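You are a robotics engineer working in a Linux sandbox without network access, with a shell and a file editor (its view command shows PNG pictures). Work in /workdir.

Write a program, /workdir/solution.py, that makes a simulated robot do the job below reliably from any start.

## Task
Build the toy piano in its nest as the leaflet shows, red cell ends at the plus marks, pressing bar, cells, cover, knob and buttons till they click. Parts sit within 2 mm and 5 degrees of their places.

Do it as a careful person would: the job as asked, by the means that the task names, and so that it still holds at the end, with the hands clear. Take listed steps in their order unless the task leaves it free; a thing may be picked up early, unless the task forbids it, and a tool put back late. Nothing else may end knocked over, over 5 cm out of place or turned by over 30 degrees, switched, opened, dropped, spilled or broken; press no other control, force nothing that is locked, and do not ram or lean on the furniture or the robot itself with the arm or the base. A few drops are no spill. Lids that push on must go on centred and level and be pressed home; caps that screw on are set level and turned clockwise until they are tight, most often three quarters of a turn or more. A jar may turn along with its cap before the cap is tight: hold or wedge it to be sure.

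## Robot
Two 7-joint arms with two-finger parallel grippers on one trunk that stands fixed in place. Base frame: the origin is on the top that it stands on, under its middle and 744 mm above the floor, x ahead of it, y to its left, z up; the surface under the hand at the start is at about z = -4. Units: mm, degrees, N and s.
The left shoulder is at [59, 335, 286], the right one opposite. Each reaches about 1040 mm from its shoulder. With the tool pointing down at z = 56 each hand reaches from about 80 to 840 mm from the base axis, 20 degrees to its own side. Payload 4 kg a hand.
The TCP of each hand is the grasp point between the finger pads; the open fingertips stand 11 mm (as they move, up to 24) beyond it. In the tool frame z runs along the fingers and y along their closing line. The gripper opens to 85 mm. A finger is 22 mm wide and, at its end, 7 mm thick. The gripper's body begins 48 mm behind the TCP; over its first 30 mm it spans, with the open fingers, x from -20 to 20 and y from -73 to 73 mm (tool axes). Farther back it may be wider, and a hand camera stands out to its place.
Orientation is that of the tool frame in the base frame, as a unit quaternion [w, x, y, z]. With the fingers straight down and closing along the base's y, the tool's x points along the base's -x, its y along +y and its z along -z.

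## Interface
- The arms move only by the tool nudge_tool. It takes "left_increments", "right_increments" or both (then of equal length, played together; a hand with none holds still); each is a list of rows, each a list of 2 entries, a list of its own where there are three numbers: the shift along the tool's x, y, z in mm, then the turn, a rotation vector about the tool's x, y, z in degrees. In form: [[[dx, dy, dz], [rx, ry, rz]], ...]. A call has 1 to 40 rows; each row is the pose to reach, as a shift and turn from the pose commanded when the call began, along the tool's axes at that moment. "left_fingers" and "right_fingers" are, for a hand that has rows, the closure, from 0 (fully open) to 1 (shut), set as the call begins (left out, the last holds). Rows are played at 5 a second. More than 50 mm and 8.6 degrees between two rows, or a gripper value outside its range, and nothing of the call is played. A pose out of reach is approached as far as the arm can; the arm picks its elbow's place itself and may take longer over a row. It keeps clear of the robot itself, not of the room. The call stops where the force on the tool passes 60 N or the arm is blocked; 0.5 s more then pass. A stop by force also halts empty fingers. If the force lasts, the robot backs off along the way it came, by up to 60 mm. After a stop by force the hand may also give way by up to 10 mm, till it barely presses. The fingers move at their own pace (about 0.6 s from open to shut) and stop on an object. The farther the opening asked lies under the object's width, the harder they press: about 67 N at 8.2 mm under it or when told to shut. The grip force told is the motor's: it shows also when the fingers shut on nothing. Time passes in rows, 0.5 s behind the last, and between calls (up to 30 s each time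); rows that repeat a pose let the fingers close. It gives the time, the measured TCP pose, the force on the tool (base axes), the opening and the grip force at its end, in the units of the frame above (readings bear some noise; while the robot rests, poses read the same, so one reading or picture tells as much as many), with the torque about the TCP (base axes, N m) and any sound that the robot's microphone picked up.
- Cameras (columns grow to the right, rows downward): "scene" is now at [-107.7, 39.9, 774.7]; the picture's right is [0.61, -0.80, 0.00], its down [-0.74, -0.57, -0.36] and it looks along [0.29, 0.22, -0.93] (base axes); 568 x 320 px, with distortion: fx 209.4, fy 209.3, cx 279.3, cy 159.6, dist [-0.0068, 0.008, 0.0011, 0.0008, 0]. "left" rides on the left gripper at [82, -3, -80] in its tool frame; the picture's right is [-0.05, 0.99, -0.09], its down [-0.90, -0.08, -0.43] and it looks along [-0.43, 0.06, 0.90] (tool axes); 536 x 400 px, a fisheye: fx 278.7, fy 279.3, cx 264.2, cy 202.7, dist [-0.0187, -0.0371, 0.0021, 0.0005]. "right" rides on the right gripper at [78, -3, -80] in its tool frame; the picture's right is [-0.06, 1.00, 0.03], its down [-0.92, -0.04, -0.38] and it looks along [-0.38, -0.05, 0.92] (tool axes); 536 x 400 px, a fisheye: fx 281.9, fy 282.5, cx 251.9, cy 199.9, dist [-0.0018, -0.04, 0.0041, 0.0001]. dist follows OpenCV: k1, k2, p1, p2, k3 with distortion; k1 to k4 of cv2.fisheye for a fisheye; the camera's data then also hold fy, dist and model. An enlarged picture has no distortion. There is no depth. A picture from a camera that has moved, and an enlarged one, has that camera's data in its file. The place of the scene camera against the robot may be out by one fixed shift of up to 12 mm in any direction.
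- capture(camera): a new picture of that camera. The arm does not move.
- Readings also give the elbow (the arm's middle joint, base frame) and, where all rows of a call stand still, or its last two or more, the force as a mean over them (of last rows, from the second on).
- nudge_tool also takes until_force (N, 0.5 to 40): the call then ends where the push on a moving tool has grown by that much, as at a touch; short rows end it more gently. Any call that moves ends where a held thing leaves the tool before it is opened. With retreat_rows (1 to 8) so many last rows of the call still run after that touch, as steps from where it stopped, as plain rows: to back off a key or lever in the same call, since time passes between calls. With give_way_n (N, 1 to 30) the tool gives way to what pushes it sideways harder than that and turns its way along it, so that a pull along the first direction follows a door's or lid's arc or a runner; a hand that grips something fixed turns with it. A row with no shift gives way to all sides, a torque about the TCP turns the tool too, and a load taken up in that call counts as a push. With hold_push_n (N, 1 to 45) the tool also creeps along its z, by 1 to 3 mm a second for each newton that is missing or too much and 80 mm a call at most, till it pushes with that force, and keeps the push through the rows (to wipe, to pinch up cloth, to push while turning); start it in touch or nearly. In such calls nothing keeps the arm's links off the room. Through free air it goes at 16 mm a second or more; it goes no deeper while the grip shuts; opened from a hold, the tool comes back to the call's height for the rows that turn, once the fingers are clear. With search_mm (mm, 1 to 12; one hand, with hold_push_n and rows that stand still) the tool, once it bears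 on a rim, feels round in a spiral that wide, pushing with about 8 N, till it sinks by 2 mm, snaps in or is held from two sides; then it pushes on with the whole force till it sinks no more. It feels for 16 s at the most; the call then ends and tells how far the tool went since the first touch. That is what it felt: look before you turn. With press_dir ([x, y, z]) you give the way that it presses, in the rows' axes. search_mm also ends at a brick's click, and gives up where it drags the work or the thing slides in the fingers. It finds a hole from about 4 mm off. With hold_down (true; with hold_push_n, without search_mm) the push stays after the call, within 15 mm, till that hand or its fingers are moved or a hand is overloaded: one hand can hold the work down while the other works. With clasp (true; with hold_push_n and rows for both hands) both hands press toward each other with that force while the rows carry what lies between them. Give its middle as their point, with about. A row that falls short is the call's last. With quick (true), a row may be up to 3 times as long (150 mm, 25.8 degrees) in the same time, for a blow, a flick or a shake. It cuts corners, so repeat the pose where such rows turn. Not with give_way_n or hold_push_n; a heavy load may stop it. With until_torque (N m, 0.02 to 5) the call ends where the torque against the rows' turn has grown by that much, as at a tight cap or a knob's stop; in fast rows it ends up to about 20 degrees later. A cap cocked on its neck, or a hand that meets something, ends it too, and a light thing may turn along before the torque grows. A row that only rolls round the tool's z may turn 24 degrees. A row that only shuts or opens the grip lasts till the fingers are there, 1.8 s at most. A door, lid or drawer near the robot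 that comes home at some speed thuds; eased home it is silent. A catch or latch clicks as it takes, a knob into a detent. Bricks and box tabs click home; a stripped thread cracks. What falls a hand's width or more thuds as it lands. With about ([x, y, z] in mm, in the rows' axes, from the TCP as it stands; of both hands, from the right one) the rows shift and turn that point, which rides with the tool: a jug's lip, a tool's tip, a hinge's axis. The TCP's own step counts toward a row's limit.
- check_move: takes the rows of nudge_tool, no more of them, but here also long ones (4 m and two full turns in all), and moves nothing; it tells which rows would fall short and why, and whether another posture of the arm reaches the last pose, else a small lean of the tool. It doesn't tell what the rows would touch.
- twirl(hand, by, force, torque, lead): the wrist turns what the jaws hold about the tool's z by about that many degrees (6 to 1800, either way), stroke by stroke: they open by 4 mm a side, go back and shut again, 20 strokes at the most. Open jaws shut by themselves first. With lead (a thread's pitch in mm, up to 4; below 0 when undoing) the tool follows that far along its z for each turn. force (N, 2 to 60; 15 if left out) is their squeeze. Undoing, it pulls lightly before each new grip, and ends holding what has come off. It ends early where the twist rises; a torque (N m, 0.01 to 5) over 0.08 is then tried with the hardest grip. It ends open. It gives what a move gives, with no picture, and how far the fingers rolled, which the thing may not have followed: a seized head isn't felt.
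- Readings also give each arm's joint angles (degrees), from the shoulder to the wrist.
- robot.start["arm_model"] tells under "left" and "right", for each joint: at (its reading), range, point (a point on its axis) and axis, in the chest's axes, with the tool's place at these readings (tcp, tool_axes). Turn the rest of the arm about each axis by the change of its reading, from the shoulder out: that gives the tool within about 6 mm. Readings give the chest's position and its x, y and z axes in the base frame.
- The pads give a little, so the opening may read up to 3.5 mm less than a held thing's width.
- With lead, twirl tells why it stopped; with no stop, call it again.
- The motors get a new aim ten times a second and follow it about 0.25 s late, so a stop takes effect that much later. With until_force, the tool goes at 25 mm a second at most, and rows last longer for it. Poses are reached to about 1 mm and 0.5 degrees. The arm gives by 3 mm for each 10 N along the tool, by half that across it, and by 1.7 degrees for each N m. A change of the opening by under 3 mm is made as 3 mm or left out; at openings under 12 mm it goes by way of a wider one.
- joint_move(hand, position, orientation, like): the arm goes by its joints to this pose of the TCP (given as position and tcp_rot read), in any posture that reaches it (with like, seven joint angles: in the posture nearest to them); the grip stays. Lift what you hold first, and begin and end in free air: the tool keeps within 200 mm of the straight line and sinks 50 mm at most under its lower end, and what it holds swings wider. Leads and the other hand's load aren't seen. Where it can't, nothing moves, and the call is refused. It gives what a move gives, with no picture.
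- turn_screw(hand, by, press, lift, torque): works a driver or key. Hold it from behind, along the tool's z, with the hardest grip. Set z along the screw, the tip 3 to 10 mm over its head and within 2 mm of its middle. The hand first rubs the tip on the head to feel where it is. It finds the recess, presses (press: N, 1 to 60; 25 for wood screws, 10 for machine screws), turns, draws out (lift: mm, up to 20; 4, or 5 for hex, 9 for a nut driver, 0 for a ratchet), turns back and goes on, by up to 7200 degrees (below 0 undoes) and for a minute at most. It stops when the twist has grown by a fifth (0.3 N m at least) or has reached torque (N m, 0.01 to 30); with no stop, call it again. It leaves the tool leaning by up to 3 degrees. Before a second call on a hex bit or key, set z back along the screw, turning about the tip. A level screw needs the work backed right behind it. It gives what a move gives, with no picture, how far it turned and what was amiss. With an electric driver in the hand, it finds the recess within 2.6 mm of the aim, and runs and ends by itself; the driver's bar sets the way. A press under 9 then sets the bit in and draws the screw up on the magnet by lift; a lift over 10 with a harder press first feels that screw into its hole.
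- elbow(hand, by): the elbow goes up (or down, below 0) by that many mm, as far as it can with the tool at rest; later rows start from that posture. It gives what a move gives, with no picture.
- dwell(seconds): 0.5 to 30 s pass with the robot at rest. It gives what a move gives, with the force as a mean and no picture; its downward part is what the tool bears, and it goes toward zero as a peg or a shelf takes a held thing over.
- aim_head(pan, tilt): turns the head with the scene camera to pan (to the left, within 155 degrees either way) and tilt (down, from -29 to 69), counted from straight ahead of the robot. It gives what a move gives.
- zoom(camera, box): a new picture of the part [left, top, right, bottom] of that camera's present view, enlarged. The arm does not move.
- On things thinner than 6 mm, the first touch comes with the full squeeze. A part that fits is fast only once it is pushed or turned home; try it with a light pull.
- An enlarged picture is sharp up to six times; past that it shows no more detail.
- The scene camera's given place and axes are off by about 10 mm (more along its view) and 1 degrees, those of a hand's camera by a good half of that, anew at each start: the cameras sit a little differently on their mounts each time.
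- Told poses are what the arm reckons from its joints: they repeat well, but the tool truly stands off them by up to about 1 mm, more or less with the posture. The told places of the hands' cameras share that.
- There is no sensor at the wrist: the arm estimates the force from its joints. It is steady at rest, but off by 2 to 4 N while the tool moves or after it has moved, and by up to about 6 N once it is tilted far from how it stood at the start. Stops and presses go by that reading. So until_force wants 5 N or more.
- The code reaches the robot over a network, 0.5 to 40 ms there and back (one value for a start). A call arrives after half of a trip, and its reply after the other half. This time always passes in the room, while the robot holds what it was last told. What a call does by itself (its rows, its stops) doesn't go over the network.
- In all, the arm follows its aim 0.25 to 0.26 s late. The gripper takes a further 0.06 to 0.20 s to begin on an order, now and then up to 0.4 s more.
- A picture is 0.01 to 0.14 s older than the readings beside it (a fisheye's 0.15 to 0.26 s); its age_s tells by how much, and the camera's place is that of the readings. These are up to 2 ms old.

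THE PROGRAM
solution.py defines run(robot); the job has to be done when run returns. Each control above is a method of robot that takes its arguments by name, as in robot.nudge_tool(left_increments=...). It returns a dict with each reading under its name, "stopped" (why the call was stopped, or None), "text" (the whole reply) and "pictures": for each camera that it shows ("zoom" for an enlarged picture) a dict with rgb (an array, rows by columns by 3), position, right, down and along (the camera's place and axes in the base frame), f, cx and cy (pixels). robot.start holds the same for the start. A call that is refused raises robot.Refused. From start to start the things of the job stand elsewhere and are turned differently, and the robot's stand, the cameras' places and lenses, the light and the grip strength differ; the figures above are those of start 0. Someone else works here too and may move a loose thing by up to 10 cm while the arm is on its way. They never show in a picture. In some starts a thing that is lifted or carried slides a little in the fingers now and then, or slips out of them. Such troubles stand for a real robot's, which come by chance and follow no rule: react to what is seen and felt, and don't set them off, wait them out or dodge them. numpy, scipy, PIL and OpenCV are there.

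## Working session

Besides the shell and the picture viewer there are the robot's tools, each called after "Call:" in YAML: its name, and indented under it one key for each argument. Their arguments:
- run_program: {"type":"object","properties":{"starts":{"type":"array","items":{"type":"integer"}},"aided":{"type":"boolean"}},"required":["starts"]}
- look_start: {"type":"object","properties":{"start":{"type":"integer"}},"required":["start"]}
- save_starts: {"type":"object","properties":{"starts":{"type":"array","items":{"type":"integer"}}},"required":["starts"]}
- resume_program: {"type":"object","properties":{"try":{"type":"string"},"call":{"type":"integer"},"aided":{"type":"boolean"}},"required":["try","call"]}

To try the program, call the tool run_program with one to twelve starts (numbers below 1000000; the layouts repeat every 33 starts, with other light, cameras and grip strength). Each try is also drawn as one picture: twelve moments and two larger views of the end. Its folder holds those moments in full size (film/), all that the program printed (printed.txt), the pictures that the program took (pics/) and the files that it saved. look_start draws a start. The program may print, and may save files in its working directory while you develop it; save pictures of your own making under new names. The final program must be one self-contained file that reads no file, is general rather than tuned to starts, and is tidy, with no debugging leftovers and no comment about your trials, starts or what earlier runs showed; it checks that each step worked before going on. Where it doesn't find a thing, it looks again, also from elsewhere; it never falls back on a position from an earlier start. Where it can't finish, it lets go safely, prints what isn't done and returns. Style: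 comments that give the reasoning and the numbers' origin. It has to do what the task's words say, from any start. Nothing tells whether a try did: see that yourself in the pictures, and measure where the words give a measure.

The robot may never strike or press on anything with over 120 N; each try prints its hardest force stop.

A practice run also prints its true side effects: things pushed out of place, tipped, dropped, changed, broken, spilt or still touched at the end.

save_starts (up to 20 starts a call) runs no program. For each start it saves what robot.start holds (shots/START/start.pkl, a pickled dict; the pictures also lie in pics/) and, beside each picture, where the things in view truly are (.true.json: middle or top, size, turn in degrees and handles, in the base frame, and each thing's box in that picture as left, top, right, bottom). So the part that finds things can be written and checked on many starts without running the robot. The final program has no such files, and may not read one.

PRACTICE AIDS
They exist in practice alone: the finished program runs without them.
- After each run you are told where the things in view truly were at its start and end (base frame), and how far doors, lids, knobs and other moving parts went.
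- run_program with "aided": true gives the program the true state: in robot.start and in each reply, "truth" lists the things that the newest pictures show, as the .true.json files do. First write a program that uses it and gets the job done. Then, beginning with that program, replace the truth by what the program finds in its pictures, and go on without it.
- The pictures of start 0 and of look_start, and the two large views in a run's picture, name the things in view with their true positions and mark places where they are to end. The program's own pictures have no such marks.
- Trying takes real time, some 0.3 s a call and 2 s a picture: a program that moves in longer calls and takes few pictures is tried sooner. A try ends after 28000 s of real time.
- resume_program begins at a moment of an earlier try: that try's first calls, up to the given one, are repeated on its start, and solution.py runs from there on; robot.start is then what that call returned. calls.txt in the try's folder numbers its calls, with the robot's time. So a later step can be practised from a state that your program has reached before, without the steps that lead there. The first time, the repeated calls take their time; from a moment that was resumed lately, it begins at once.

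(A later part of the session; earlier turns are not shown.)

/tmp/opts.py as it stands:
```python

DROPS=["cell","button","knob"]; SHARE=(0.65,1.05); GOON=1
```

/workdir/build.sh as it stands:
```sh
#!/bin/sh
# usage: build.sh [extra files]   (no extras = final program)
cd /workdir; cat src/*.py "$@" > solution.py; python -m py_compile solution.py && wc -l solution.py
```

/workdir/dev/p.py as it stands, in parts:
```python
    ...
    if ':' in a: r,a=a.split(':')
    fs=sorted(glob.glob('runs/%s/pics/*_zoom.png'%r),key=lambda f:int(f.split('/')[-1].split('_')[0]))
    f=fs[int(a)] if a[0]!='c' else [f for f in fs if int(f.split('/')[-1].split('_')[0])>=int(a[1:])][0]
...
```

View /workdir/v/a.png

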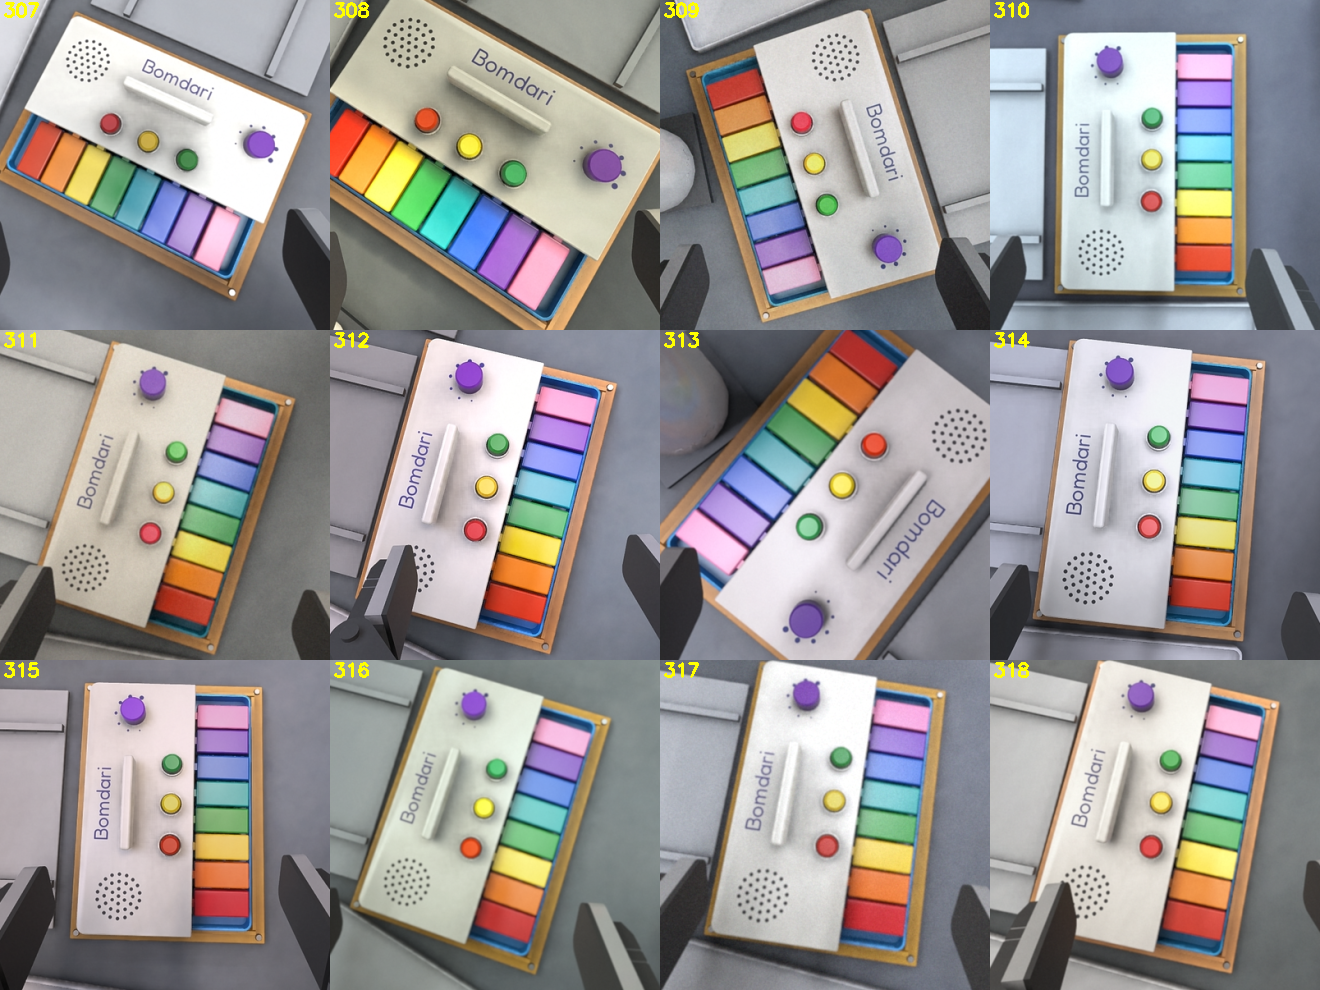

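```bash
cd /workdir && cat src/l_job.py | sed -n 1,290p
```

```text
# ---------------------------------------------------------------------------
# The job.
# ---------------------------------------------------------------------------
def from_side(wanted):
    """The cost of a camera's place, for a look from that direction."""
    return lambda arm, T, direction: np.linalg.norm(direction - wanted) + arm.effort(T) / 150


class Job:
    def __init__(self, rig, arms):
        self.rig, self.arms = rig, arms
        base = base_from_head(self.rig)
        columns = [(*arm.shoulder[:2], 63) for arm in self.arms] + [(-45, 0, 63)]
        self.room = Room(-4, base.pose @ shift(0, 235, -FLOOR_HEIGHT), columns)
        for arm, other in zip(self.arms, self.arms[::-1]):
            arm.room, arm.other = self.room, other
        # The arm that has the base at the handier distance measures it; the other one then only its own camera.
        first = min(self.arms, key=lambda arm: abs(np.linalg.norm((base.pose[:3, 3] - arm.shoulder)[:2]) - 400))
        base, redness = calibrate(first, base, (40, 40, 12, 5, 0.06), 3)
        self.room.table = base.pose[2, 3] - FLOOR_HEIGHT
        self.room.leaflet = base.pose @ shift(0, 243, -FLOOR_HEIGHT)
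        base, more = calibrate(first.other, base, (0.7, 0.7, 0.7, 0.1, 0.001), 2)
        sheet, hues = read_leaflet(self.arms)
        self.room.leaflet = flat(*sheet.pose[:2, 3], self.room.table, yaw_of(base.pose))
        self.parts = parts_list(hues, redness + more)
        self.piano = base       # the base with all that is built in so far
        self.table = Table(self.arms, base, self.parts)

    def seat(self, part, piano=None):
        piano = piano or self.piano
        pose = piano.pose @ part.seat
        pose[:3, 3] = piano.world(part.seat[:3, 3])
        return Body(part.kind.laid, pose, piano.scale)

    # Looking and planning ------------------------------------------------
    def look_from(self, body, cost):
        """A picture of the body from the cheapest place, by cost(arm, pose, the direction toward the camera)."""
        size = body.size
        places = [(arm, T, unit((T @ arm.mount)[:3, 3] - body.middle)) for arm in self.arms
                  for T in arm.outlooks(body.middle, 185 + 0.35 * size, 4 + size / 17)]
        places.sort(key=lambda place: cost(*place))
        # Where there is no way to one place, there is mostly none to its neighbours.
        for arm, T, _ in places[:2] + places[3::4]:
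            with suppress(Setback):
                arm.travel(T, WIDE)
                return arm, arm.look(around(body.middle, size / 2 + 35))
        raise Setback("no camera can get over it")

    def settle(self, part, guess, arm, view, found):
        """Takes the best of what was found for the part, or notes that it is not at the guessed place."""
        refuted = self.table.refuted[part.looks]

        def least(body):
            """Out of all attitudes, some will match half of the edges of nearly anything.

            Once it has been sought in vain a few times, a poorer match has to do. A tray's rim makes
            a poor match for a long part; but those do not roll, and are not moved by over 100 mm.
            """
            far = np.interp(apart(body, part.body), (120, 300), (0.11 * (part.kind is BAR), 0.25))
            return (0.33 if not part.astray else 0.33 + far if part.kind.long else 0.57) - 0.04 * min(len(refuted), 3)

        found = [body for body in found if body.score > least(body) and self.table.loose(part, body) and self.table.could_be(part, body)]
        part.located = bool(found)
        if not found:
            refuted.append(guess)
            if not part.astray and (part.kind.long or len(refuted) > 2):
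                # It may have been knocked over, and then looks that sought it upright count for nothing.
                part.astray = True
                refuted.clear()
            self.table.look_about(arm, guess)
            raise Setback("it is not where it was thought to be")
        part.body = max(found, key=lambda body: body.score - apart(body, guess) / 300)
        self.table.note(view, part.body.middle, part.kind.size / 2)
        self.table.forget(part.body)

    def inspect(self, part, rough):
        """Looks at an upright part from above, with the hand that is likely to take it, turned about as it will be then."""
        kind = part.kind
        carry = best_carry(*(holds(self.arms, kind, kind.grips, body, TAKE_GAP) for body in (rough, self.seat(part))), part.failures)

        # A lamp's reflection can wash out a glossy top, so each look after a miss is from another side.
        misses = len(self.table.refuted[part.looks])
        sight = turn(X * 14 * min(misses, 1)) @ turn(Z * 137 * misses)

        def cost(arm, T, direction):
            likely = carry.manner and arm is carry.manner.arm
            return tilt_of(sight @ toward(direction)) + (gap(T, rough.pose @ carry.take)[1] / 12 if likely else arm.effort(T) / 4 + 20)

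        arm, view = self.look_from(rough, cost)
        found = spot(view, part, self.room.table, rough.scale, rough.middle, 30, [replace(rough, score=1.0)])
        self.settle(part, rough, arm, view, found)
        if kind is BAR:
            return [view, self.look_across(part, view)]
        part.body = best_fit(kind, part.body, [view], freedom(kind, 3, 5, 8), widths=(2, 1.2, 0.6, 0.3, 0.2))
        return [view]

    def look_across(self, part, above):
        """From above, the plain bar hardly shows how high its ends are, and one of them may have come off its rail."""
        across = turn(Z * yaw_of(part.body.pose))[:3, 1]
        _, view = self.look_from(part.body, from_side(unit(Z - 0.55 * across * np.sign(across @ self.piano.pose[:3, 1]))))
        part.body = racked_bar(part.body, [above, view], self.room.table)
        return view

    def examine(self, part, rough):
        """Looks at a part that may lie anyhow, from above and from both sides."""
        across = rough.pose[:3, 0 if part.kind is KEY else 1] * (1, 1, 0)
        views = []
        for wanted in (unit(Z + 0.55 * unit(across)), unit(Z - 0.55 * unit(across)), Z):
            arm, view = self.look_from(rough, from_side(wanted))
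            views.insert(0, view)
        self.settle(part, rough, arm, view, [fallen(views, part, rough, self.piano)])
        return views

    def plan(self, part, views):
        """The next carry, and the free spot where it ends if the seat is easier to get to from there."""
        kind, body = part.kind, part.body
        near, piano = part.bumps + self.table.neighbours(body), None
        if covers(self.piano, body, 20) and not kind.long:
            # In there, each millimetre counts. Found in the same pictures, part and piano share their errors.
            piano = fit(self.piano, views, (1, 1, 0.5, 0, 0, 0, 0), [body])
        else:
            near.append(self.piano)
        grips = kind.grips + (roomy_grips(kind.grips[0], body, near) if part.astray and kind in (BOARD, BAR) else [])

        def hindrance(T, *openings):
            """The fingers may stop a little short. On the piano, its model tells what is in the way better than a picture or a bump.

            The edges seen beside it, or beside a long part, are mostly those of the nest and the rack, which are low.
            """
            crowd = np.sqrt(sum(crowding(raised(T, 1 + len(openings) / 2), opening, near) for opening in openings))
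            if covers(self.piano, body, -15):
                return crowd * (3 if piano else 12)
            return crowd * 12 + min(clutter(views[0], body, T, max(openings)), 30 if piano and part.astray or kind.size > 150 else 200)

        def hindrance_at_start(T, width, opening):
            return hindrance(T, opening) + (max(tightness(T, width, piano), tightness(T, opening, piano)) if piano else 0)

        start = {}
        if tilt_of(body.pose) < 25:
            start = holds(self.arms, kind, grips, body, TAKE_GAP, hindrance_at_start)
            start = {manner: (cost + part.slip_cost(manner.tilt), grasp) for manner, (cost, grasp) in start.items()}
        # Beside the speaker's ring, a finger's link would pass over the wall by a hair's breadth only.
        sag = shift(Z * -2.5 * (kind is SPEAKER))
        end = holds(self.arms, kind, grips, self.seat(part).carried(shift(Z * kind.drop)), LEAVE_GAP,
                    lambda T, width, opening: 40 * np.sqrt(crowding(sag @ T, opening, [self.piano])))
        direct = best_carry(start, end, part.failures)
        options = [(direct.cost, direct, None)]
        least = [min((cost for cost, _ in ways.values()), default=np.inf) for ways in (start, end)]
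        # Each detour makes the next one dearer, the more so for a long part, which mostly goes back to its rack.
        # The thin board is hard to get off the bare table, so it goes there only as a last resort.
        detour = DETOUR * (1 + part.detours * (3 if kind.long else 1))
        if direct.cost > sum(least) + detour and (kind is not BOARD or direct.cost > 400):
            for pose in itertools.islice(self.table.free_spots(part, np.eye(4)), 0, 200, 5):
                there = holds(self.arms, kind, grips, replace(body, pose=pose), TAKE_GAP)
                first, second = best_carry(start, there, part.failures), best_carry(there, end, part.failures)
                options.append((first.cost + second.cost + detour, first, pose))
                if options[-1][0] < sum(least) + detour + 8:
                    break
        if part.astray or not start:
            pinches = between_fins(kind.pinches, body, self.piano) if kind.long and covers(self.piano, body) else kind.pinches
            pinch = best_pinch(self.arms, part, pinches, hindrance, piano)
            options.append((pinch.cost + detour + least[1], pinch, None))
        x, y, z = apply(inv(self.room.leaflet), body.middle)
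        # A poor match may be the rack's rim, and the rack must stay where it is.
        if kind is BAR and abs(x) < 212 and y > -25 and body.score > 0.3:
            # While an end is still on its rail, one hand mostly gets it.
            cost = sum(beyond_end(arm, body)[0] for arm in self.arms) / 2 + 200 * (z > 9 and not part.failures)
            options.append((cost + 100 * part.failures.count(CLASP), Carry(cost, CLASP, None, None), None))
        cost, carry, pose = min(options, key=lambda option: option[0])
        if cost == np.inf:
            raise Setback("no hand can get at it")
        return carry, pose

    # Taking --------------------------------------------------------------
    def take(self, part, carry, views):
        arm, grip, kind, body = carry.manner.arm, carry.manner.grip, part.kind, part.body
        T, width = body.pose_at(grip.place[0]) @ carry.take, grip.width * body.scale
        arm.travel(raised(T, 45), width + carry.spare)
        if arm.feel(raised(T, grip.depth + 16)) > 4:
            raise Setback("the hand met something above it")
        # This last picture, at a slant, gives the height, and shows whether the part is still there.
        views = views + [arm.look(body.world(body.shape.corners() * 1.1 + np.sign(body.shape.corners()) * 10))]
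        body = fit(sighted(body, views[0]), views, (1, 1, 6, 0, 0, 0, 0), search=(0, 0, span(9, 0.5), 0, 0, 0, 0))
        body = best_fit(kind, centred(body), views, freedom(kind, 1, 1, 3), [self.piano])
        if not part.astray:
            # From above alone, a part that leans on something may seem to lean the other way.
            level = replace(body, pose=flat(*body.pose[:3, 3], yaw_of(body.pose)))
            spread = np.multiply(freedom(kind, 2, 5, min(1000 / kind.size, 15))[:6], (1, 1, 1, 1, 1, 0.3))
            body = second_opinion(kind, body, level, spread, views, freedom(kind, 1, 1, 3), [self.piano])
        body = fit(body, views[-1:], freedom(kind, 0.7, 0.2, 0.3), [self.piano], widths=(0.8, 0.5, 0.3, 0.2))
        if body.score < (0.45 if part.astray else 0.6):
            raise Setback("it does not lie as it was seen")
        part.body = body
        if part.home is None:
            part.home = flat(*body.pose[:3, 3], yaw_of(body.pose))
        T = body.pose_at(grip.place[0]) @ carry.take
        if arm.clearance(T) < -10:
            raise Setback("the hand has no room to take it that way")
        # The lower finger of a leaning hand meets the table early.
        sunk = self.room.table - apply(T, finger_points(arm.opening))[:, 2].min()
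        slack = max(grip.slack, (3.5 + kind.long) * part.astray, sunk + 2)
        if arm.feel(raised(T, grip.depth + 5)) > 3 or arm.feel(T, 3) > slack:
            part.bumps.append(Body(fingertip_marks(arm.opening), arm.pose))
            raise Setback("the fingers met something beside it")
        if arm.pose[2, 3] > T[2, 3] + 0.7:
            # Pressed on what it lies on with 10 to 15 N, the pads do not ride up over a thin part.
            arm.move(shift(Z * (-4 if kind is BOARD else -2.5)) @ arm.aim)
        try:
            arm.close_on(width, kind.squeeze)
        finally:
            if arm.opening > width + 3:
                part.bumps.append(Body(fingertip_marks(arm.opening), raised(arm.pose, 5)))
        # The pads centre it and square it up; what else the hand was off by stays.
        off = inv(T) @ arm.pose
        off = shift(off[:3, 3] * (1, 0, 1)) @ turn(rotvec(off) * Y)
        arm.load, arm.droop = Body(kind.laid, inv(carry.leave @ off), body.scale), kind.droop

    def try_lift(self, part, arm):
        """Lifts a part off the piano by 9 mm, and lets go again if that comes along: the fingers may have got one of its walls too."""
        grasp = arm.pose
        arm.ease()
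        arm.move(shift(Z * 9) @ arm.aim, 3)
        load = arm.load.carried(arm.pose)
        piano = replace(self.piano, pivot=inv(self.piano.pose) @ shift(load.middle))
        refit = partial(fit, piano, [arm.look(around(load.middle, 60))], others=[load], widths=(0.8, 0.5))
        stayed = refit((0.5, 0.5, 0.3, 0, 0, 0, 0))
        risen = refit((1, 1, 5, 2, 2, 0, 0), search=(span(1.5, 0.5), span(1.5, 0.5), np.arange(12), span(4, 1), span(4, 1), 0, 0))
        if risen.score > max(stayed.score + 0.05, 0.6) and (risen.pose @ risen.pivot)[2, 3] > load.middle[2] + 4:
            arm.feel(grasp, 3)
            arm.release(LEAVE_GAP)
            part.dropped = True
            raise Setback("the piano comes up with it")

    def caught(self, part):
        """Whether it is a cell that has fallen with its middle in a seat, where the catch holds it however it is turned."""
        x, y, z = self.piano.local(part.body.middle)
        return part.kind is CELL and z < 17.5 and np.hypot(np.subtract(CELL_X, x), y - 41).min() < 4

    def pull_out(self, arm):
        """Draws the held cell out of a catch. The other hand holds the piano down, which would else come along."""
        helper = arm.other
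        load, arm.load, helper.parked = arm.load, None, False
        for U in braces(arm, arm.pose, self.piano):
            with suppress(Setback):
                helper.fly(U @ shift(Z * -90), 0)
                break
        else:
            raise Setback("the other hand cannot hold the piano down")
        try:
            if helper.feel(shift(Z * 10) @ U) > 3 or helper.feel(shift(Z * -6) @ U, 2) < 2:
                raise Setback("the other hand does not bear on the key bar")
            helper.press(35, hold_down=True)
            arm.move(shift(Z * 20) @ arm.aim, 1)
            if not arm.holding or arm.read("ft_force")[2] < -10:
                arm.release(LEAVE_GAP)
                raise Setback("the catch does not let go of it")
            arm.load = load
        finally:
            helper.ease()
            helper.move(helper.aim @ shift(Z * -90), 12)

    def hand_over(self, kind, giver, T, pinch, grasp):
        """The other hand takes the part in the air, from its top side."""
        taker, width = giver.other, pinch.width * giver.load.scale
        giver.travel(T)
        U = giver.pose @ giver.load.pose @ grasp
        taker.parked = False
        taker.fly(U @ shift(Z * -90), width + MEET_GAP)
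        try:
            if taker.feel(U) > 3:
                raise Setback("the hands do not get close enough to each other")
            taker.close_on(width, kind.squeeze)
            taker.load, taker.droop, giver.load = replace(giver.load, pose=inv(grasp)), 2 * kind.droop, None
        finally:
            free = giver if taker.load else taker
            free.grip(free.opening + MEET_GAP)
            free.move(free.aim @ shift(Z * -90), 12)

    def lift_out(self, part):
        """No finger fits behind a bar that lies at the leaflet's foot. So both hands clasp its ends, and put it back on its rack."""
        (left, right), body = self.arms, part.body
        poses = [beyond_end(arm, body)[1] for arm in self.arms]
        up = Z * max(0, self.room.table + BAR.rest - body.world(body.shape.corners())[:, 2].min())
        forward = self.room.leaflet[:3, 1] * -45
        right.park()
        for arm, T in zip(self.arms, poses):
            arm.parked = False
            arm.fly(T, 0)
            if arm.feel(shift(Z * 15) @ T) > 3 or arm.feel(T, 3) > 4:
                raise Setback("the fingers met something beyond its end")
```

```bash
cd /workdir && cat src/l_job.py | sed -n 291,545p
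```

```text
        clasp = partial(left.together, hold_push_n=12, clasp=True)
        try:
            clasp(0 * Z)
            if abs(gap(left.pose, right.pose)[0] - (244 * body.scale + 20)) > 13:
                raise Setback("the hands do not get hold of its ends")
            for way in (up + Z * 5, forward, Z * -4):
                clasp(way)
                part.body = part.body.carried(shift(way))
            part.astray, part.bumps, part.failures = True, [], []
        finally:
            left.together(0 * Z, apart=18)
            left.together(Z * 30)

    # Setting down --------------------------------------------------------
    def set_aside(self, part, arm, pose):
        T = pose @ inv(arm.load.pose)
        arm.travel(T)
        if arm.feel(shift(Z * 12) @ T) > 3:
            raise Setback("something is in the way on the free spot")
        arm.feel(shift(Z * -6) @ T, 2)
        part.body, part.bumps = replace(arm.load, pose=pose), []
        part.astray |= part.kind.long
        arm.release(TAKE_GAP)

    def put_down(self, part, arm):
        """Sets the held part on a free spot: upright if the grasp allows, else as it lay."""
        attitude = np.eye(4) if stands_up(inv(arm.load.pose)) else turn(rotvec(turn(Z * -yaw_of(part.body.pose)) @ part.body.pose))
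        spots = list(itertools.islice(self.table.free_spots(part, attitude), 300))
        costs = [arm.strain(WIDE, pose @ inv(arm.load.pose), shift(Z * 90) @ pose @ inv(arm.load.pose))
                 + i / 10 + 200 * (part.kind is BOARD and i > 1) for i, pose in enumerate(spots)]
        if min(costs, default=np.inf) == np.inf:
            raise Setback("there is no free spot to set it down")
        self.set_aside(part, arm, spots[int(np.argmin(costs))])

    def measure(self, part, arm):
        """Finds the held part and the piano in the same pictures, so that the arm's own errors cancel; gives the seat."""
        kind, expected = part.kind, arm.load.carried(arm.pose)
        views = arm.look_over(expected) + [arm.look(around(self.seat(part).middle, 75))]
        expected = replace(expected, pivot=inv(arm.load.pose) @ shift(Z * 20))
        doubt, widths = (2, 0.5, 1, 1, 3, 0 if kind.repeat == ROUND else 1, 0), (0.8, 0.5, 0.3, 0.2)
        load = best_fit(kind, expected, views, doubt, widths=widths, search=(span(4, 0.5), 0, span(2, 0.5), 0, span(3, 0.5), 0, 0))
        # It may have slid or swung in the plane of the pads.
        load = second_opinion(kind, load, load, (6, 0, 4, 0, 8, 0), views, doubt)
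        if load.score < 0.4:
            raise Setback("it does not sit in the fingers as it was taken")
        arm.load = load.carried(inv(arm.pose))
        return self.seat(part, fit(self.piano, views, (0.7, 0.7, 0.5, 0.1, 0.1, 0.15, 0), [load], widths=widths))

    def lined_up(self, part, arm):
        """Whether the held part is right over its seat: it sinks just as well where it has slid off beside its pins."""
        seat = self.measure(part, arm)
        return part.kind.misfit(arm.load.carried(arm.pose), seat, np.inf) < 3

    def insert(self, part, arm):
        """Lowers the held part onto its pins or into its rim by feel, presses it if it should click, and lets go."""
        kind, seat = part.kind, self.seat(part)

        def target(height):
            return shift(Z * height) @ seat.pose @ inv(arm.load.pose)

        def jammed():
            return arm.pose[2, 3] > target(max(kind.drop + 1.5, kind.entry - 3.5))[2, 3]

        if kind.long:
            carry_askew(arm, target(kind.entry + 20))
        if kind in (SPEAKER, CELL) and not covers(self.piano, part.body, -20):
            carry_round(arm, target(kind.entry + 20), self.piano)
        arm.travel(target(kind.entry + 20))
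        arm.move(target(kind.entry + 20), 12)
        seat = self.measure(part, arm)
        for attempt in range(3):
            arm.feel(target(kind.entry + 4))
            seat = self.measure(part, arm)
            arm.move(target(kind.entry + 2))
            arm.feel(target(kind.drop or -1.5), 2)
            if not jammed():
                break
            if attempt:
                arm.press(10, search_mm=3)
                if self.rig.clicked or not jammed() and self.lined_up(part, arm):
                    break
            arm.ease()
            arm.feel(shift(Z * (target(kind.entry + 4) - arm.aim)[2, 3]) @ arm.aim)
        else:
            raise Setback("it jams above its seat")
        if kind.clicks:
            # Pushed harder than they squeeze, the pads would slide down the part.
            with suppress(Setback):
                arm.press_till_click(min(float(arm.read("grip_force")) + 6, 45))
        arm.release(LEAVE_GAP)

    def check_seat(self, part, arm, proud):
        """Looks whether the part lies on its seat, or up to that far above it. One picture tells the height to 2 mm."""
        seat = self.seat(part)
        self.room.allow_for(seat)
        arm.move(arm.aloft(arm.aim))
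        arm.grip(70)
        views, widths = arm.look_over(seat), (0.8, 0.5, 0.3, 0.2)
        piano = fit(self.piano, views, (0.7, 0.7, 0.5, 0.1, 0.1, 0.15, 0), [seat], widths=widths)
        seat = self.seat(part, piano)
        refit = partial(best_fit, BAR) if part.kind is BAR else fit
        part.body = refit(centred(seat), views, freedom(part.kind, 1, 1, 2), [piano],
                          search=(span(2, 0.5), span(2, 0.5), np.arange(-1, proud + 3, 0.5), 0, 0, 0, 0))
        if part.body.score < 0.6 or part.kind.misfit(part.body, seat, proud) > 3 + proud / 4:
            part.astray = True
            raise Setback("it has come to lie off its seat")

    def press_home(self, part):
        """Presses on the middle of the part's top with shut fingertips till it clicks.

        Upright, their flat ends keep it level; tilted, they bear with one corner, and may cock it.
        """
        top = part.body.world((0, part.kind.grips[0].place[1], part.kind.shape.corners()[-1, 2]))
        options = []
        for arm, heading, tilt in itertools.product(self.arms, range(0, 360, 15), (0, 3, 10, 20, 30, 40)):
            T = shift(top) @ bearing_pose(heading, tilt)
            options.append((10 * tilt + arm.strain(0, T, shift(Z * 70) @ T) + arm.effort(T), arm, T))
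        cost, arm, T = min(options, key=lambda option: option[0])
        if cost == np.inf:
            raise Setback("no finger can get at it")
        arm.travel(shift(Z * 12) @ T, 0)
        arm.feel(shift(Z * 12) @ T)
        arm.feel(shift(Z * -4) @ T, 2)
        arm.press_till_click(50)
        arm.ease()
        arm.move(shift(Z * 25) @ arm.aim, 8)
        if not self.rig.clicked:
            if part.kind is BAR and part.astray and BAR.misfit(part.body, self.seat(part)) < 2.5:
                # It looks the same from below, and goes down just as far, but clicks only the right way up.
                part.body = turned(part.body, DOWN)
            part.astray = True
            raise Setback("it does not click")

    # One part after the other --------------------------------------------
    def advance(self, part):
        """Takes the part once, and brings it to its seat or to a better place."""
        self.table.tune(part)
        rough = part.body
        if not part.located:
            rough, part.bumps = self.table.next_sighting(part), []
            part.body = part.body or rough
        views = (self.examine if part.astray else self.inspect)(part, rough)
        if part.kind.misfit(part.body, self.seat(part), 4 * part.kind.clicks) < 2.5 and part.dropped == part.kind.clicks:
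            # What has merely fallen onto its seat is lifted and set down properly, unless a catch has hold of it.
            if part.kind.clicks:
                part.dropped = False
                self.press_home(part)
            part.seated = True
            return
        carry, aside = self.plan(part, views)
        part.failures.append(carry.manner)
        if carry.manner == CLASP:
            return self.lift_out(part)
        arm = carry.manner.arm
        part.dropped = self.rig.clicked = False
        self.take(part, carry, views)
        if self.caught(part):
            self.pull_out(arm)
        elif covers(self.piano, part.body, -10):
            self.try_lift(part, arm)
        part.detours += isinstance(carry.manner.grip, Pinch) or aside is not None
        if isinstance(carry.manner.grip, Pinch):
            if not stands_up(carry.leave) and (place := meeting(arm, part.kind)):
                self.hand_over(part.kind, arm, *place)
                arm = arm.other
            self.put_down(part, arm)
        elif aside is not None:
            self.set_aside(part, arm, aside)
        else:
            self.insert(part, arm)
            if not part.kind.clicks:
                self.check_seat(part, arm, 0)
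            elif not self.rig.clicked:
                self.check_seat(part, arm, 4)
                self.press_home(part)
            part.seated = True
        part.failures.pop()

    def let_go(self, part):
        """Leaves both hands empty and clear, whatever went wrong."""
        for arm in sorted(self.arms, key=lambda arm: arm.load is not None):
            if arm.load and arm.holding:
                with suppress(Setback):
                    arm.ease()
                    self.put_down(part, arm)
            if arm.load and arm.holding:
                with suppress(Setback):
                    arm.feel(shift(Z * (self.room.table - arm.aim[2, 3])) @ arm.aim, 10)
            if arm.load:
                last = arm.load.carried(arm.pose)
                part.body = Body(last.shape, flat(*last.pose[:2, 3], self.room.table + 20, yaw_of(last.pose)), last.scale)
                part.astray, part.bumps = True, []
                part.dropped = (last.pose - self.seat(part).pose)[2, 3] > 30
            if arm.load or arm.aloft(arm.pose)[2, 3] > arm.pose[2, 3] + 10:
                arm.release(LEAVE_GAP)

    def install(self, part):
        setbacks, self.rig.clicked = 0, False
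        for _ in range(16):
            try:
                self.advance(part)
            except Setback as setback:
                print(f"{part.name}: {setback}")
                with suppress(Setback):
                    self.let_go(part)
                setbacks += 1
                part.astray |= setbacks > 4
                # Pulling at a part that has clicked home would lift the piano out of its nest.
                part.seated = part.kind.clicks and self.rig.clicked and not part.dropped
            if part.seated:
                self.piano = replace(self.piano, shape=self.piano.shape.joined(part.kind.laid, part.seat[:3, 3]))
                self.room.allow_for(self.piano)
                return
        raise Lost(f"the {part.name} could not be fitted")

    def misplaced(self):
        """Of the parts that still show, the names of those that a last look does not find on their seats."""
        arm, view = self.look_from(self.piano, from_side(Z))
        piano = fit(self.piano, [view], (2, 2, 0.5, 0, 0, 0.5, 0), search=(span(3, 0.5), span(3, 0.5), 0, 0, 0, 0, 0))
        seats = {part: self.seat(part, piano) for part in self.parts if part.kind in (KEY, COVER, KNOB, BUTTON)}
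        for part, seat in seats.items():
            others = [other for other in seats.values() if other is not seat]
            body = fit(centred(seat), [arm.look(around(seat.middle, seat.size / 2))], freedom(part.kind, 1, 0, 1), others)
            if body.score < 0.55 or part.kind.misfit(body, seat) > 2:
                yield part.name

    def build(self):
        while self.table.unseen.mean() > 0.1 and self.table.survey(1):
            pass
        try:
            for part in self.parts:
                self.install(part)
            doubtful = ", ".join(self.misplaced())
            print(f"All parts are fitted, but these do not look right: {doubtful}." if doubtful else "The piano is built.")
        except Setback as setback:
            print(f"All parts are fitted, but there was no last look: {setback}.")
        except Lost as loss:
            print(f"Stopped, as {loss}. Not fitted: {', '.join(part.name for part in self.parts if not part.seated)}.")
        for arm in self.arms:
            with suppress(Setback):
                arm.park()


def run(robot):
    rig = Rig(robot)
    arms = [Arm(rig, side) for side in ("left", "right")]
    for _ in range(3):
        try:
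            return Job(rig, arms).build()
        except Setback as setback:
            print(f"Setting up: {setback}")
    print("Nothing is built.")
```

```bash
cd /workdir && head -3 runs/075_start309/calls.txt | cut -c1-250; grep -niE "force on|60 N|click|thud" runs/075_start309/calls.txt | cut -c1-160 | head -30; cat dev/b.sh; cat dev/s.sh
```

```text
1 4.7 s nudge_tool
2 9.0 s nudge_tool
3 10.2 s elbow
#!/bin/sh
# b.sh 'python settings' [run ck]   dev build
cd /workdir; printf '\n%s\n' "$1" > /tmp/opts.py
[ -n "$2" ] && python -c "
import base64,zlib;print('CK=',base64.b64encode(zlib.compress(open('runs/$2/ck$3.pkl','rb').read())))" >> /tmp/opts.py
./build.sh /tmp/opts.py dev/hooks.py
#!/bin/sh
# s.sh runprefix : oddities in the logs
for d in /workdir/runs/$1*; do echo "== $(basename $d) $(tail -1 $d/dev.txt)"; grep -E "STOP|REFUSED" $d/dev.txt | grep -v "changed by as much\|held thing left" | sed -e 's/ q \[[^]]*\]//' -e "s/, 'press_dir[^}]*//" -e 's/ \+/ /g' -e 's/stopped in row//' | cut -c1-${2:-200}; done
```

```bash
cd /workdir && ls runs/075_start309/pics/*.png | wc -l; grep -nE "zoom|capture" runs/075_start309/calls.txt | awk '$2>950 && $2<1850' | awk '{printf "%s@%d ", $1,$2}' | sed 's/[0-9]*://g'; echo; ls runs/075_start309/pics | grep png | sed -n 150,260p | tr '\n' ' ' | sed 's/_zoom.png//g'; cat dev/p.py
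```

```text
260
495@958 496@958 497@958 499@961 500@961 501@961 509@976 517@997 525@1009 530@1019 532@1021 537@1040 546@1060 547@1060 549@1062 550@1062 557@1070 563@1088 566@1093 573@1108 574@1108 576@1110 577@1110 589@1129 595@1149 597@1152 599@1154 605@1178 624@1230 626@1233 628@1235 634@1258 653@1307 657@1311 661@1315 669@1343 688@1392 692@1397 696@1401 701@1424 720@1475 722@1477 724@1479 730@1504 740@1531 742@1534 744@1536 750@1555 772@1610 776@1615 780@1619 783@1630 805@1694 810@1704 812@1706 815@1715 826@1741 827@1741 829@1743 830@1743 844@1772 847@1778 856@1795 857@1795 859@1797 860@1797 872@1816 882@1836 886@1849 
437 438 439 441 442 443 451 452 458 461 474 475 476 478 479 480 487 488 496 500 512 513 514 516 517 518 525 526 533 535 538 546 547 548 550 551 552 561 569 577 583 585 590 599 600 602 603 610 617 620 627 628 630 631 643 650 652 654 660 680 682 684 690 710 714 718 727 746 750 755 760 780 782 784 790 800 802 804 811 833 837 841 844 867 872 874 877 889 890 892 893 907 910 919 920 922 923 936 946 950 961 964 972 973 975 976 986 989 996 997 998 # p.py cols size run:index ...   montage of a run's own zoom pictures (index into sorted list, or cNNN = first at/after call)
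import sys,glob,cv2,numpy as np
cols,size=int(sys.argv[1]),int(sys.argv[2]); ims=[]
for a in sys.argv[3:]:
    if ':' in a: r,a=a.split(':')
    fs=sorted(glob.glob('runs/%s/pics/*_zoom.png'%r),key=lambda f:int(f.split('/')[-1].split('_')[0]))
    f=fs[int(a)] if a[0]!='c' else [f for f in fs if int(f.split('/')[-1].split('_')[0])>=int(a[1:])][0]
    im=cv2.resize(cv2.imread(f),(size,size),interpolation=cv2.INTER_AREA)
    cv2.putText(im,r[-3:]+' '+f.split('/')[-1][:-9],(3,16),0,0.6,(0,255,255),2); ims.append(im)
while len(ims)%cols: ims.append(ims[0]*0)
cv2.imwrite('v/a.png',np.vstack([np.hstack(ims[i:i+cols]) for i in range(0,len(ims),cols)]))
```

```bash
cd /workdir && python dev/p.py 5 280 075_start309:c617 c627 c630 c631 c643 c650 c654 c660 c690 c727 c760 c790 c811 c844 c867 c872 c877 c889 c892 c907
```

```text
(no output)
```

View /workdir/v/a.png

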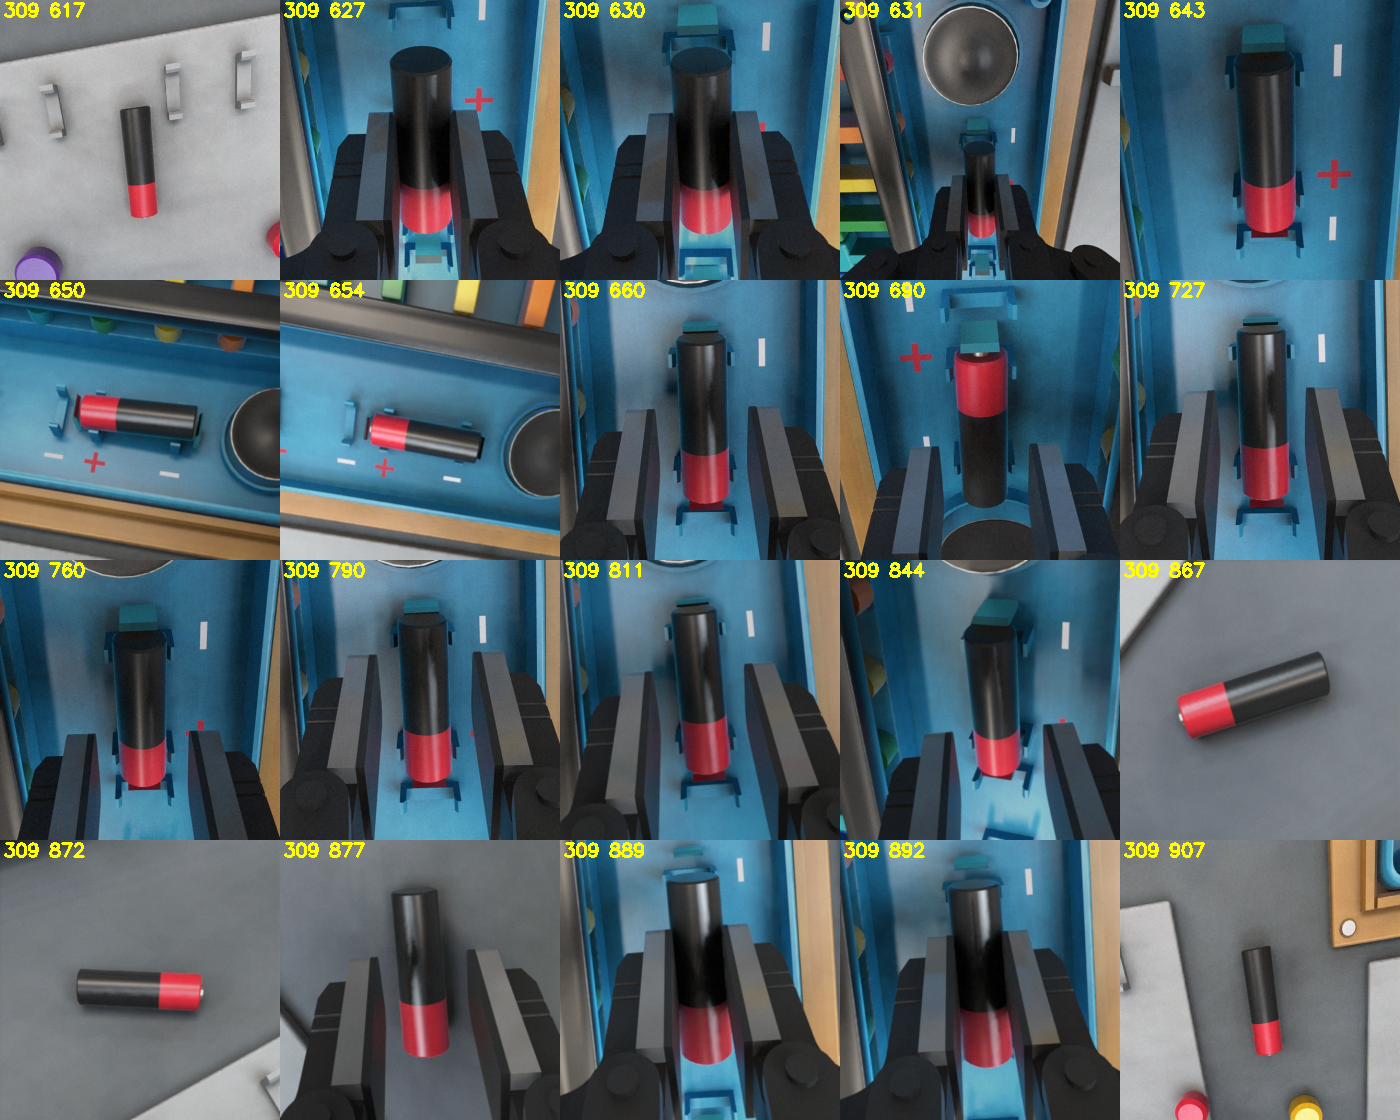

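```bash
cd /workdir && dev/b.sh 'UPTO=13' && sed -n '/def press(/,/def close_on/p' src/f_arm.py; grep -n "def " src/f_arm.py | tr '\n' ';' | sed 's/ \+def//g'; grep -n "CELL" src/h_kit.py
```

```text
3080 solution.py
    def press(self, force, aside=0 * X, **options):
        """Pushes straight down with that force, and moves the aim that far aside meanwhile."""
        poses = [shift(aside * min(row / 3, 1)) @ self.aim for row in range(1, 7)]
        return self.play(poses, hold_push_n=force, press_dir=(-self.aim[2, :3]).tolist(), **options)

    def together(self, way, apart=0, **options):
        """Both hands go that way, and each so far away from the other."""
        out = unit((self.pose - self.other.pose)[:3, 3]) * apart
        own, others = ([shift(step * min(row / 8, 1)) @ arm.aim for row in range(1, 11)]
                       for arm, step in ((self, way + out), (self.other, way - out)))
        self.play(own, **self.other.rows(others), **options)
        self.aim, self.other.aim = self.pose, self.other.pose

    def press_till_click(self, most):
        """Pushes harder step by step, with that many newtons at most, and then lightly again.

        A stretched arm bends under the load, and would drive the tool up to 9 mm aside, which cocks
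        the part or slides off it. So each step takes back the drift and the side force (0.2 mm a
        newton) that the last one left, and half as much again for what it will bring. Past 5 mm
        in all, the elbow lags so far that the arm counts as blocked, and relaxes.
        """
        start, rest = self.pose, self.read("ft_force")
        taken_back = 0 * X
        for force in (15, 25, 35, 45):
            drift = ((self.pose - start)[:3, 3] - 0.2 * (self.read("ft_force") - rest)) * (1, 1, 0)
            if self.rig.clicked or force > most + 8 or np.linalg.norm(drift) > 6:
                break
            before, taken_back = taken_back, taken_back + 1.5 * drift
            taken_back *= 5 / max(np.linalg.norm(taken_back), 5)
            if self.press(min(force, most), before - taken_back)["stopped"] and not self.rig.clicked:
                taken_back = 0 * X
                self.press(min(force, most))
        if not self.rig.clicked and most > 45 and self.read("ft_force")[2] > 40:
            # The stiffest catches take 42 N, and the force read may be 4 N off: 2 mm more give some 5 N more.
            self.move(shift(Z * -2) @ self.aim, 0.5)
        if self.read("ft_force")[2] > 14:
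            self.press(8, taken_back)

    def ease(self):
        """Takes most of a push off, but not all, so as not to pull; the arm gives by 0.3 mm a newton."""
        for _ in range(3):
            if self.read("ft_force")[2] > 14:
                self.move(shift(Z * 0.3 * (self.read("ft_force")[2] - 6)) @ self.aim)

    def release(self, spare):
        """Opens by that much, and draws the fingers up along their pads. Openings under 12 mm would overshoot."""
        self.load = None
        self.ease()
        self.grip(max(self.opening + spare, 12.5))
        self.play(straight(self.aim, raised(self.aim, 28), 8))

    def travel(self, T, opening=None):
        """Goes to that pose, or as near above it as is clear of things, with the other arm out of the way."""
        self.other.park()
        self.parked = False
        self.fly(T, opening)

    def fly(self, T, opening=None):
        here, A, B = self.aim, self.aloft(self.aim), self.aloft(T)
        if self.posture(B) is None:
            raise Setback(f"out of the {self.side} hand's reach")
        joints = self.posture(B)[0]
        poses = straight(here, A, 25 if self.load is None else 12) + self.route(A, B, joints[6], opening) + [B] * 3
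        # At 22 rows a call, its whole turn stays under 180 degrees.
        for part in np.array_split(np.array(poses), (len(poses) + 21) // 22):
            reply = self.play(list(part), opening)
            if reply["stopped"] or not self.near(part[-1]):
                break
            # The arm lets its elbow drift aside, and may wind its shoulder up to the stops that way.
            if 40 < abs(self.read("joint angles")[2]) < 90:
                with suppress(Setback):
                    self.rig.call("elbow", hand=self.side, by=200)
                self.move(part[-1])
        wound = np.abs(self.read("joint angles")[[0, 2, 4]]) > (155, 125, 150)
        if not self.near(B) or wound.any():
            if np.linalg.norm(self.read("ft_force")) > 20 or "leant on" in reply["text"]:
                raise Setback(f"the {self.side} hand met something on its way")
            self.change_posture(B)

    def near(self, T, within=5):
        distance, angle = gap(self.pose, T)
        return distance < within and angle < 0.4 * within

    def change_posture(self, T):
        """Goes by the joints where rows fall short; from higher up, since the tool may then sink by 50 mm."""
        high = shift(Z * 60) @ T
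        joints = (self.posture(high) or self.posture(T))[0]
        self.move(shift(Z * 60) @ self.aloft(self.pose))
        quaternion = np.roll(Rotation.from_matrix(T[:3, :3]).as_quat(), 1)
        self.rig.call("joint_move", hand=self.side, position=high[:3, 3].tolist(),
                      orientation=quaternion.tolist(), like=joints.tolist())
        self.aim = self.pose
        self.move(T)
        if not self.near(T):
            raise Setback(f"the {self.side} hand fell short")

    def park(self):
        """Swings the arm out to its own side, above the height of the leaflets, so that the upper arm leans away too."""
        if not self.parked:
            spin = np.clip(self.chart(self.pose, self.read("joint angles")[6])[5], -140, 140)
            places = [self.charted([self.sign * 80, radius, 310, 0, 0, spin]) for radius in (460, 390, 320)]
            self.fly(max(places, key=lambda T: min(self.clearance(T), 40)))
            self.parked = True

    # Pictures ------------------------------------------------------------
    def outlooks(self, point, distance, slant=12):
        """Poses within reach from which the camera sees that point, at a slant toward the fingers (which are at 40)."""
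        ahead = np.array([-np.sin(np.radians(slant)), 0, np.cos(np.radians(slant))])
        found = []
        for heading, tilt in itertools.product(range(0, 360, 20), (0, 15, 30, 45)):
            T = shift(point) @ hand_pose(heading, tilt) @ shift(-self.mount[:3, 3] - ahead * distance)
            posture = self.posture(T)
            if posture and posture[1] < 12 and self.clearance(T, WIDE) > 25:
                found.append(T)
        return found

    def effort(self, T):
        """About how many rows the way there takes."""
        now = self.chart(self.pose, self.read("joint angles")[6])
        then = self.chart(T, self.joints_for(T, 0)[6])
        distance, angle = gap(self.pose, T)
        return max(distance / 44, angle / 7.8, abs(then[5] - now[5]) / 10) + 20 * self.parked

    def look(self, points):
        """An enlarged picture that holds these points, as far as the camera sees them."""
        lens = self.lens
        q = apply(inv(self.pose @ self.mount), points)
        # The fisheye's frame ends at slopes of about 1.2 sideways and 0.85 up and down.
        limit = np.array([1.1, 0.85])
        slopes = np.clip(q[:, :2] / np.maximum(q[:, 2:], 1), -limit, limit)
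        # Enlarged pictures are square, and gain nothing past six times.
        half = np.clip(np.ptp(slopes, axis=0).max() / 2, 0.17, 0.8)
        middle = np.clip((slopes.min(0) + slopes.max(0)) / 2, half - limit, limit - half)
        corners = middle + half * np.array([(-1, -1), (-1, 1), (1, -1), (1, 1)])
        angle = np.arctan(np.linalg.norm(corners, axis=1, keepdims=True))
        radius = angle * np.polyval(np.append(lens["dist"][::-1], 1), angle ** 2) * lens["f"]
        uv = np.clip(unit(corners) * radius + (lens["cx"], lens["cy"]), 0, lens["rgb"].shape[1::-1])
        box = [int(v) for v in np.sort(uv, axis=0)[1:3].ravel()]
        picture = self.rig.call("zoom", camera=self.side, box=box)["pictures"]["zoom"]
        told = camera_pose(picture)
        return View(picture, told @ self.correction, [Body(gripper_shape(self.opening), told @ inv(self.told_mount))])

    def look_over(self, body):
        """Pictures of all of the body; of a long one, in two halves to get more detail."""
        corners = body.shape.corners()
        size, middle = np.ptp(corners, axis=0), corners.mean(0)
        corners = corners + 8 * np.sign(corners - middle)
        if size.max() < 80:
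            return [self.look(body.world(corners))]
        along = size == size.max()
        return [self.look(body.world(np.where(along, half(corners, middle), corners))) for half in (np.minimum, np.maximum)]


def around(point, reach):
    return np.asarray(point, float) + reach * np.array([X, -X, Y, -Y])


16:def hand_pose(heading, tilt):;21:def raised(T, height):;26:def zyz(R):;31:def straight(A, B, step):;41: __init__(self, robot):;46: call(self, name, **arguments):;64: allow_for(self, body):;67: clearance(self, balls):;79: __init__(self, rig, side):;95: read(self, name):;99: pose(self):;105: opening(self):;109: holding(self):;114: mount(self):;118: wrist(self, T):;121: bend(self, T):;125: joints_for(self, T, swivel):;139: posture(self, T):;149: strain(self, opening, T, *others):;157: balls(self, T, opening=None, load=None):;171: clearance(self, T, opening=None, load=None):;177: chart(self, T, roll):;190: charted(self, values):;198: sweep(self, a, b):;206: aloft(self, T):;212: route(self, A, B, roll, opening):;217: room_for(poses):;222: asides(T, roll):;248: rows(self, poses):;252: play(self, poses, opening=None, **options):;270: grip(self, opening):;273: close_on(self, width, squeeze):;280: move(self, T, step=25, opening=None, **options):;284: feel(self, T, step=5):;290: press(self, force, aside=0 * X, **options):;295: together(self, way, apart=0, **options):;303: press_till_click(self, most):;328: ease(self):;334: release(self, spare):;341: travel(self, T, opening=None):;347: fly(self, T, opening=None):;369: near(self, T, within=5):;373: change_posture(self, T):;386: park(self):;395: outlooks(self, point, distance, slant=12):;406: effort(self, T):;413: look(self, points):;432: look_over(self, body):;443:def around(point, reach):;100:CELL = Kind("cell", cell_shape(),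 360, Grip(14.3, -3.5, 3.5).shifted(0, 20, -20) + [Grip(50.4, -3.5, 3.5, (0, 0), 90, 20)],
151:            *[Part(f"cell {i + 1}", CELL, flat(x, 41, 10.9, 0 if redness[i] > 0 else 180)) for i, x in enumerate(CELL_X)],
```

Call:
run_program:
  starts: [309]
  aided: true

```text
start 309: the program ran to its end; ended at 1329 s after 665 calls; force stops 0; side effects: none; picture: runs/076_start309/film.png
truly, at the start (base frame, mm): contact board middle [360.0, 306.0, 6.0], turned -76.0 degrees; dome strip middle [416.0, 312.0, 8.0], turned -85.0 degrees; red piano key middle [296.0, 616.0, 2.0], turned 104.0 degrees; orange piano key middle [179.0, 689.0, 2.0], turned 92.0 degrees; yellow piano key middle [314.0, 512.0, 2.0], turned -97.0 degrees; green piano key middle [310.0, 684.0, 2.0], turned -73.0 degrees; teal piano key middle [189.0, 577.0, 2.0], turned 159.0 degrees; blue piano key middle [485.0, 626.0, -1.0], turned -66.0 degrees; purple piano key middle [192.0, 488.0, 2.0], turned -111.0 degrees; pink piano key middle [39.0, 497.0, -1.0], turned -27.0 degrees; large speaker middle [500.0, -142.0, 2.0], turned -108.0 degrees; key bar middle [447.0, 312.0, 9.0], turned 94.0 degrees; dry cell middle [372.0, 128.0, -1.0], turned 6.0 degrees; dry cell middle [383.0, 12.0, 5.0], turned 3.0 degrees; dry cell middle [388.0, -140.0, 5.0], turned -82.0 degrees; piano cover middle [149.0, -63.0, 15.0], turned 82.0 degrees
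truly, at the end (base frame, mm): contact board middle [174.0, 291.0, 5.0], turned -85.0 degrees; dome strip middle [174.0, 291.0, 11.0], turned -85.0 degrees; red piano key middle [194.0, 390.0, 22.0], turned -85.0 degrees; orange piano key middle [196.0, 362.0, 22.0], turned -85.0 degrees; yellow piano key middle [198.0, 335.0, 22.0], turned -85.0 degrees; green piano key middle [201.0, 307.0, 22.0], turned -84.0 degrees; teal piano key middle [204.0, 280.0, 22.0], turned -85.0 degrees; blue piano key middle [206.0, 252.0, 22.0], turned -85.0 degrees; purple piano key middle [208.0, 225.0, 22.0], turned -85.0 degrees; pink piano key middle [210.0, 197.0, 22.0], turned -85.0 degrees; large speaker middle [275.0, 395.0, 9.0], turned -161.0 degrees; key bar middle [245.0, 297.0, 32.0], turned 95.0 degrees; dry cell middle [372.0, 128.0, -1.0], turned 6.0 degrees; dry cell middle [283.0, 336.0, 13.0], turned -85.0 degrees; dry cell middle [388.0, -140.0, 5.0], turned -82.0 degrees; piano cover middle [149.0, -63.0, 15.0], turned 82.0 degrees
dome strip: it slipped out of the fingers
orange key: it does not lie as it was seen
key bar: it slipped out of the fingers
All parts are fitted, but these do not look right: cover, purple knob, red button, yellow button, green button.
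```

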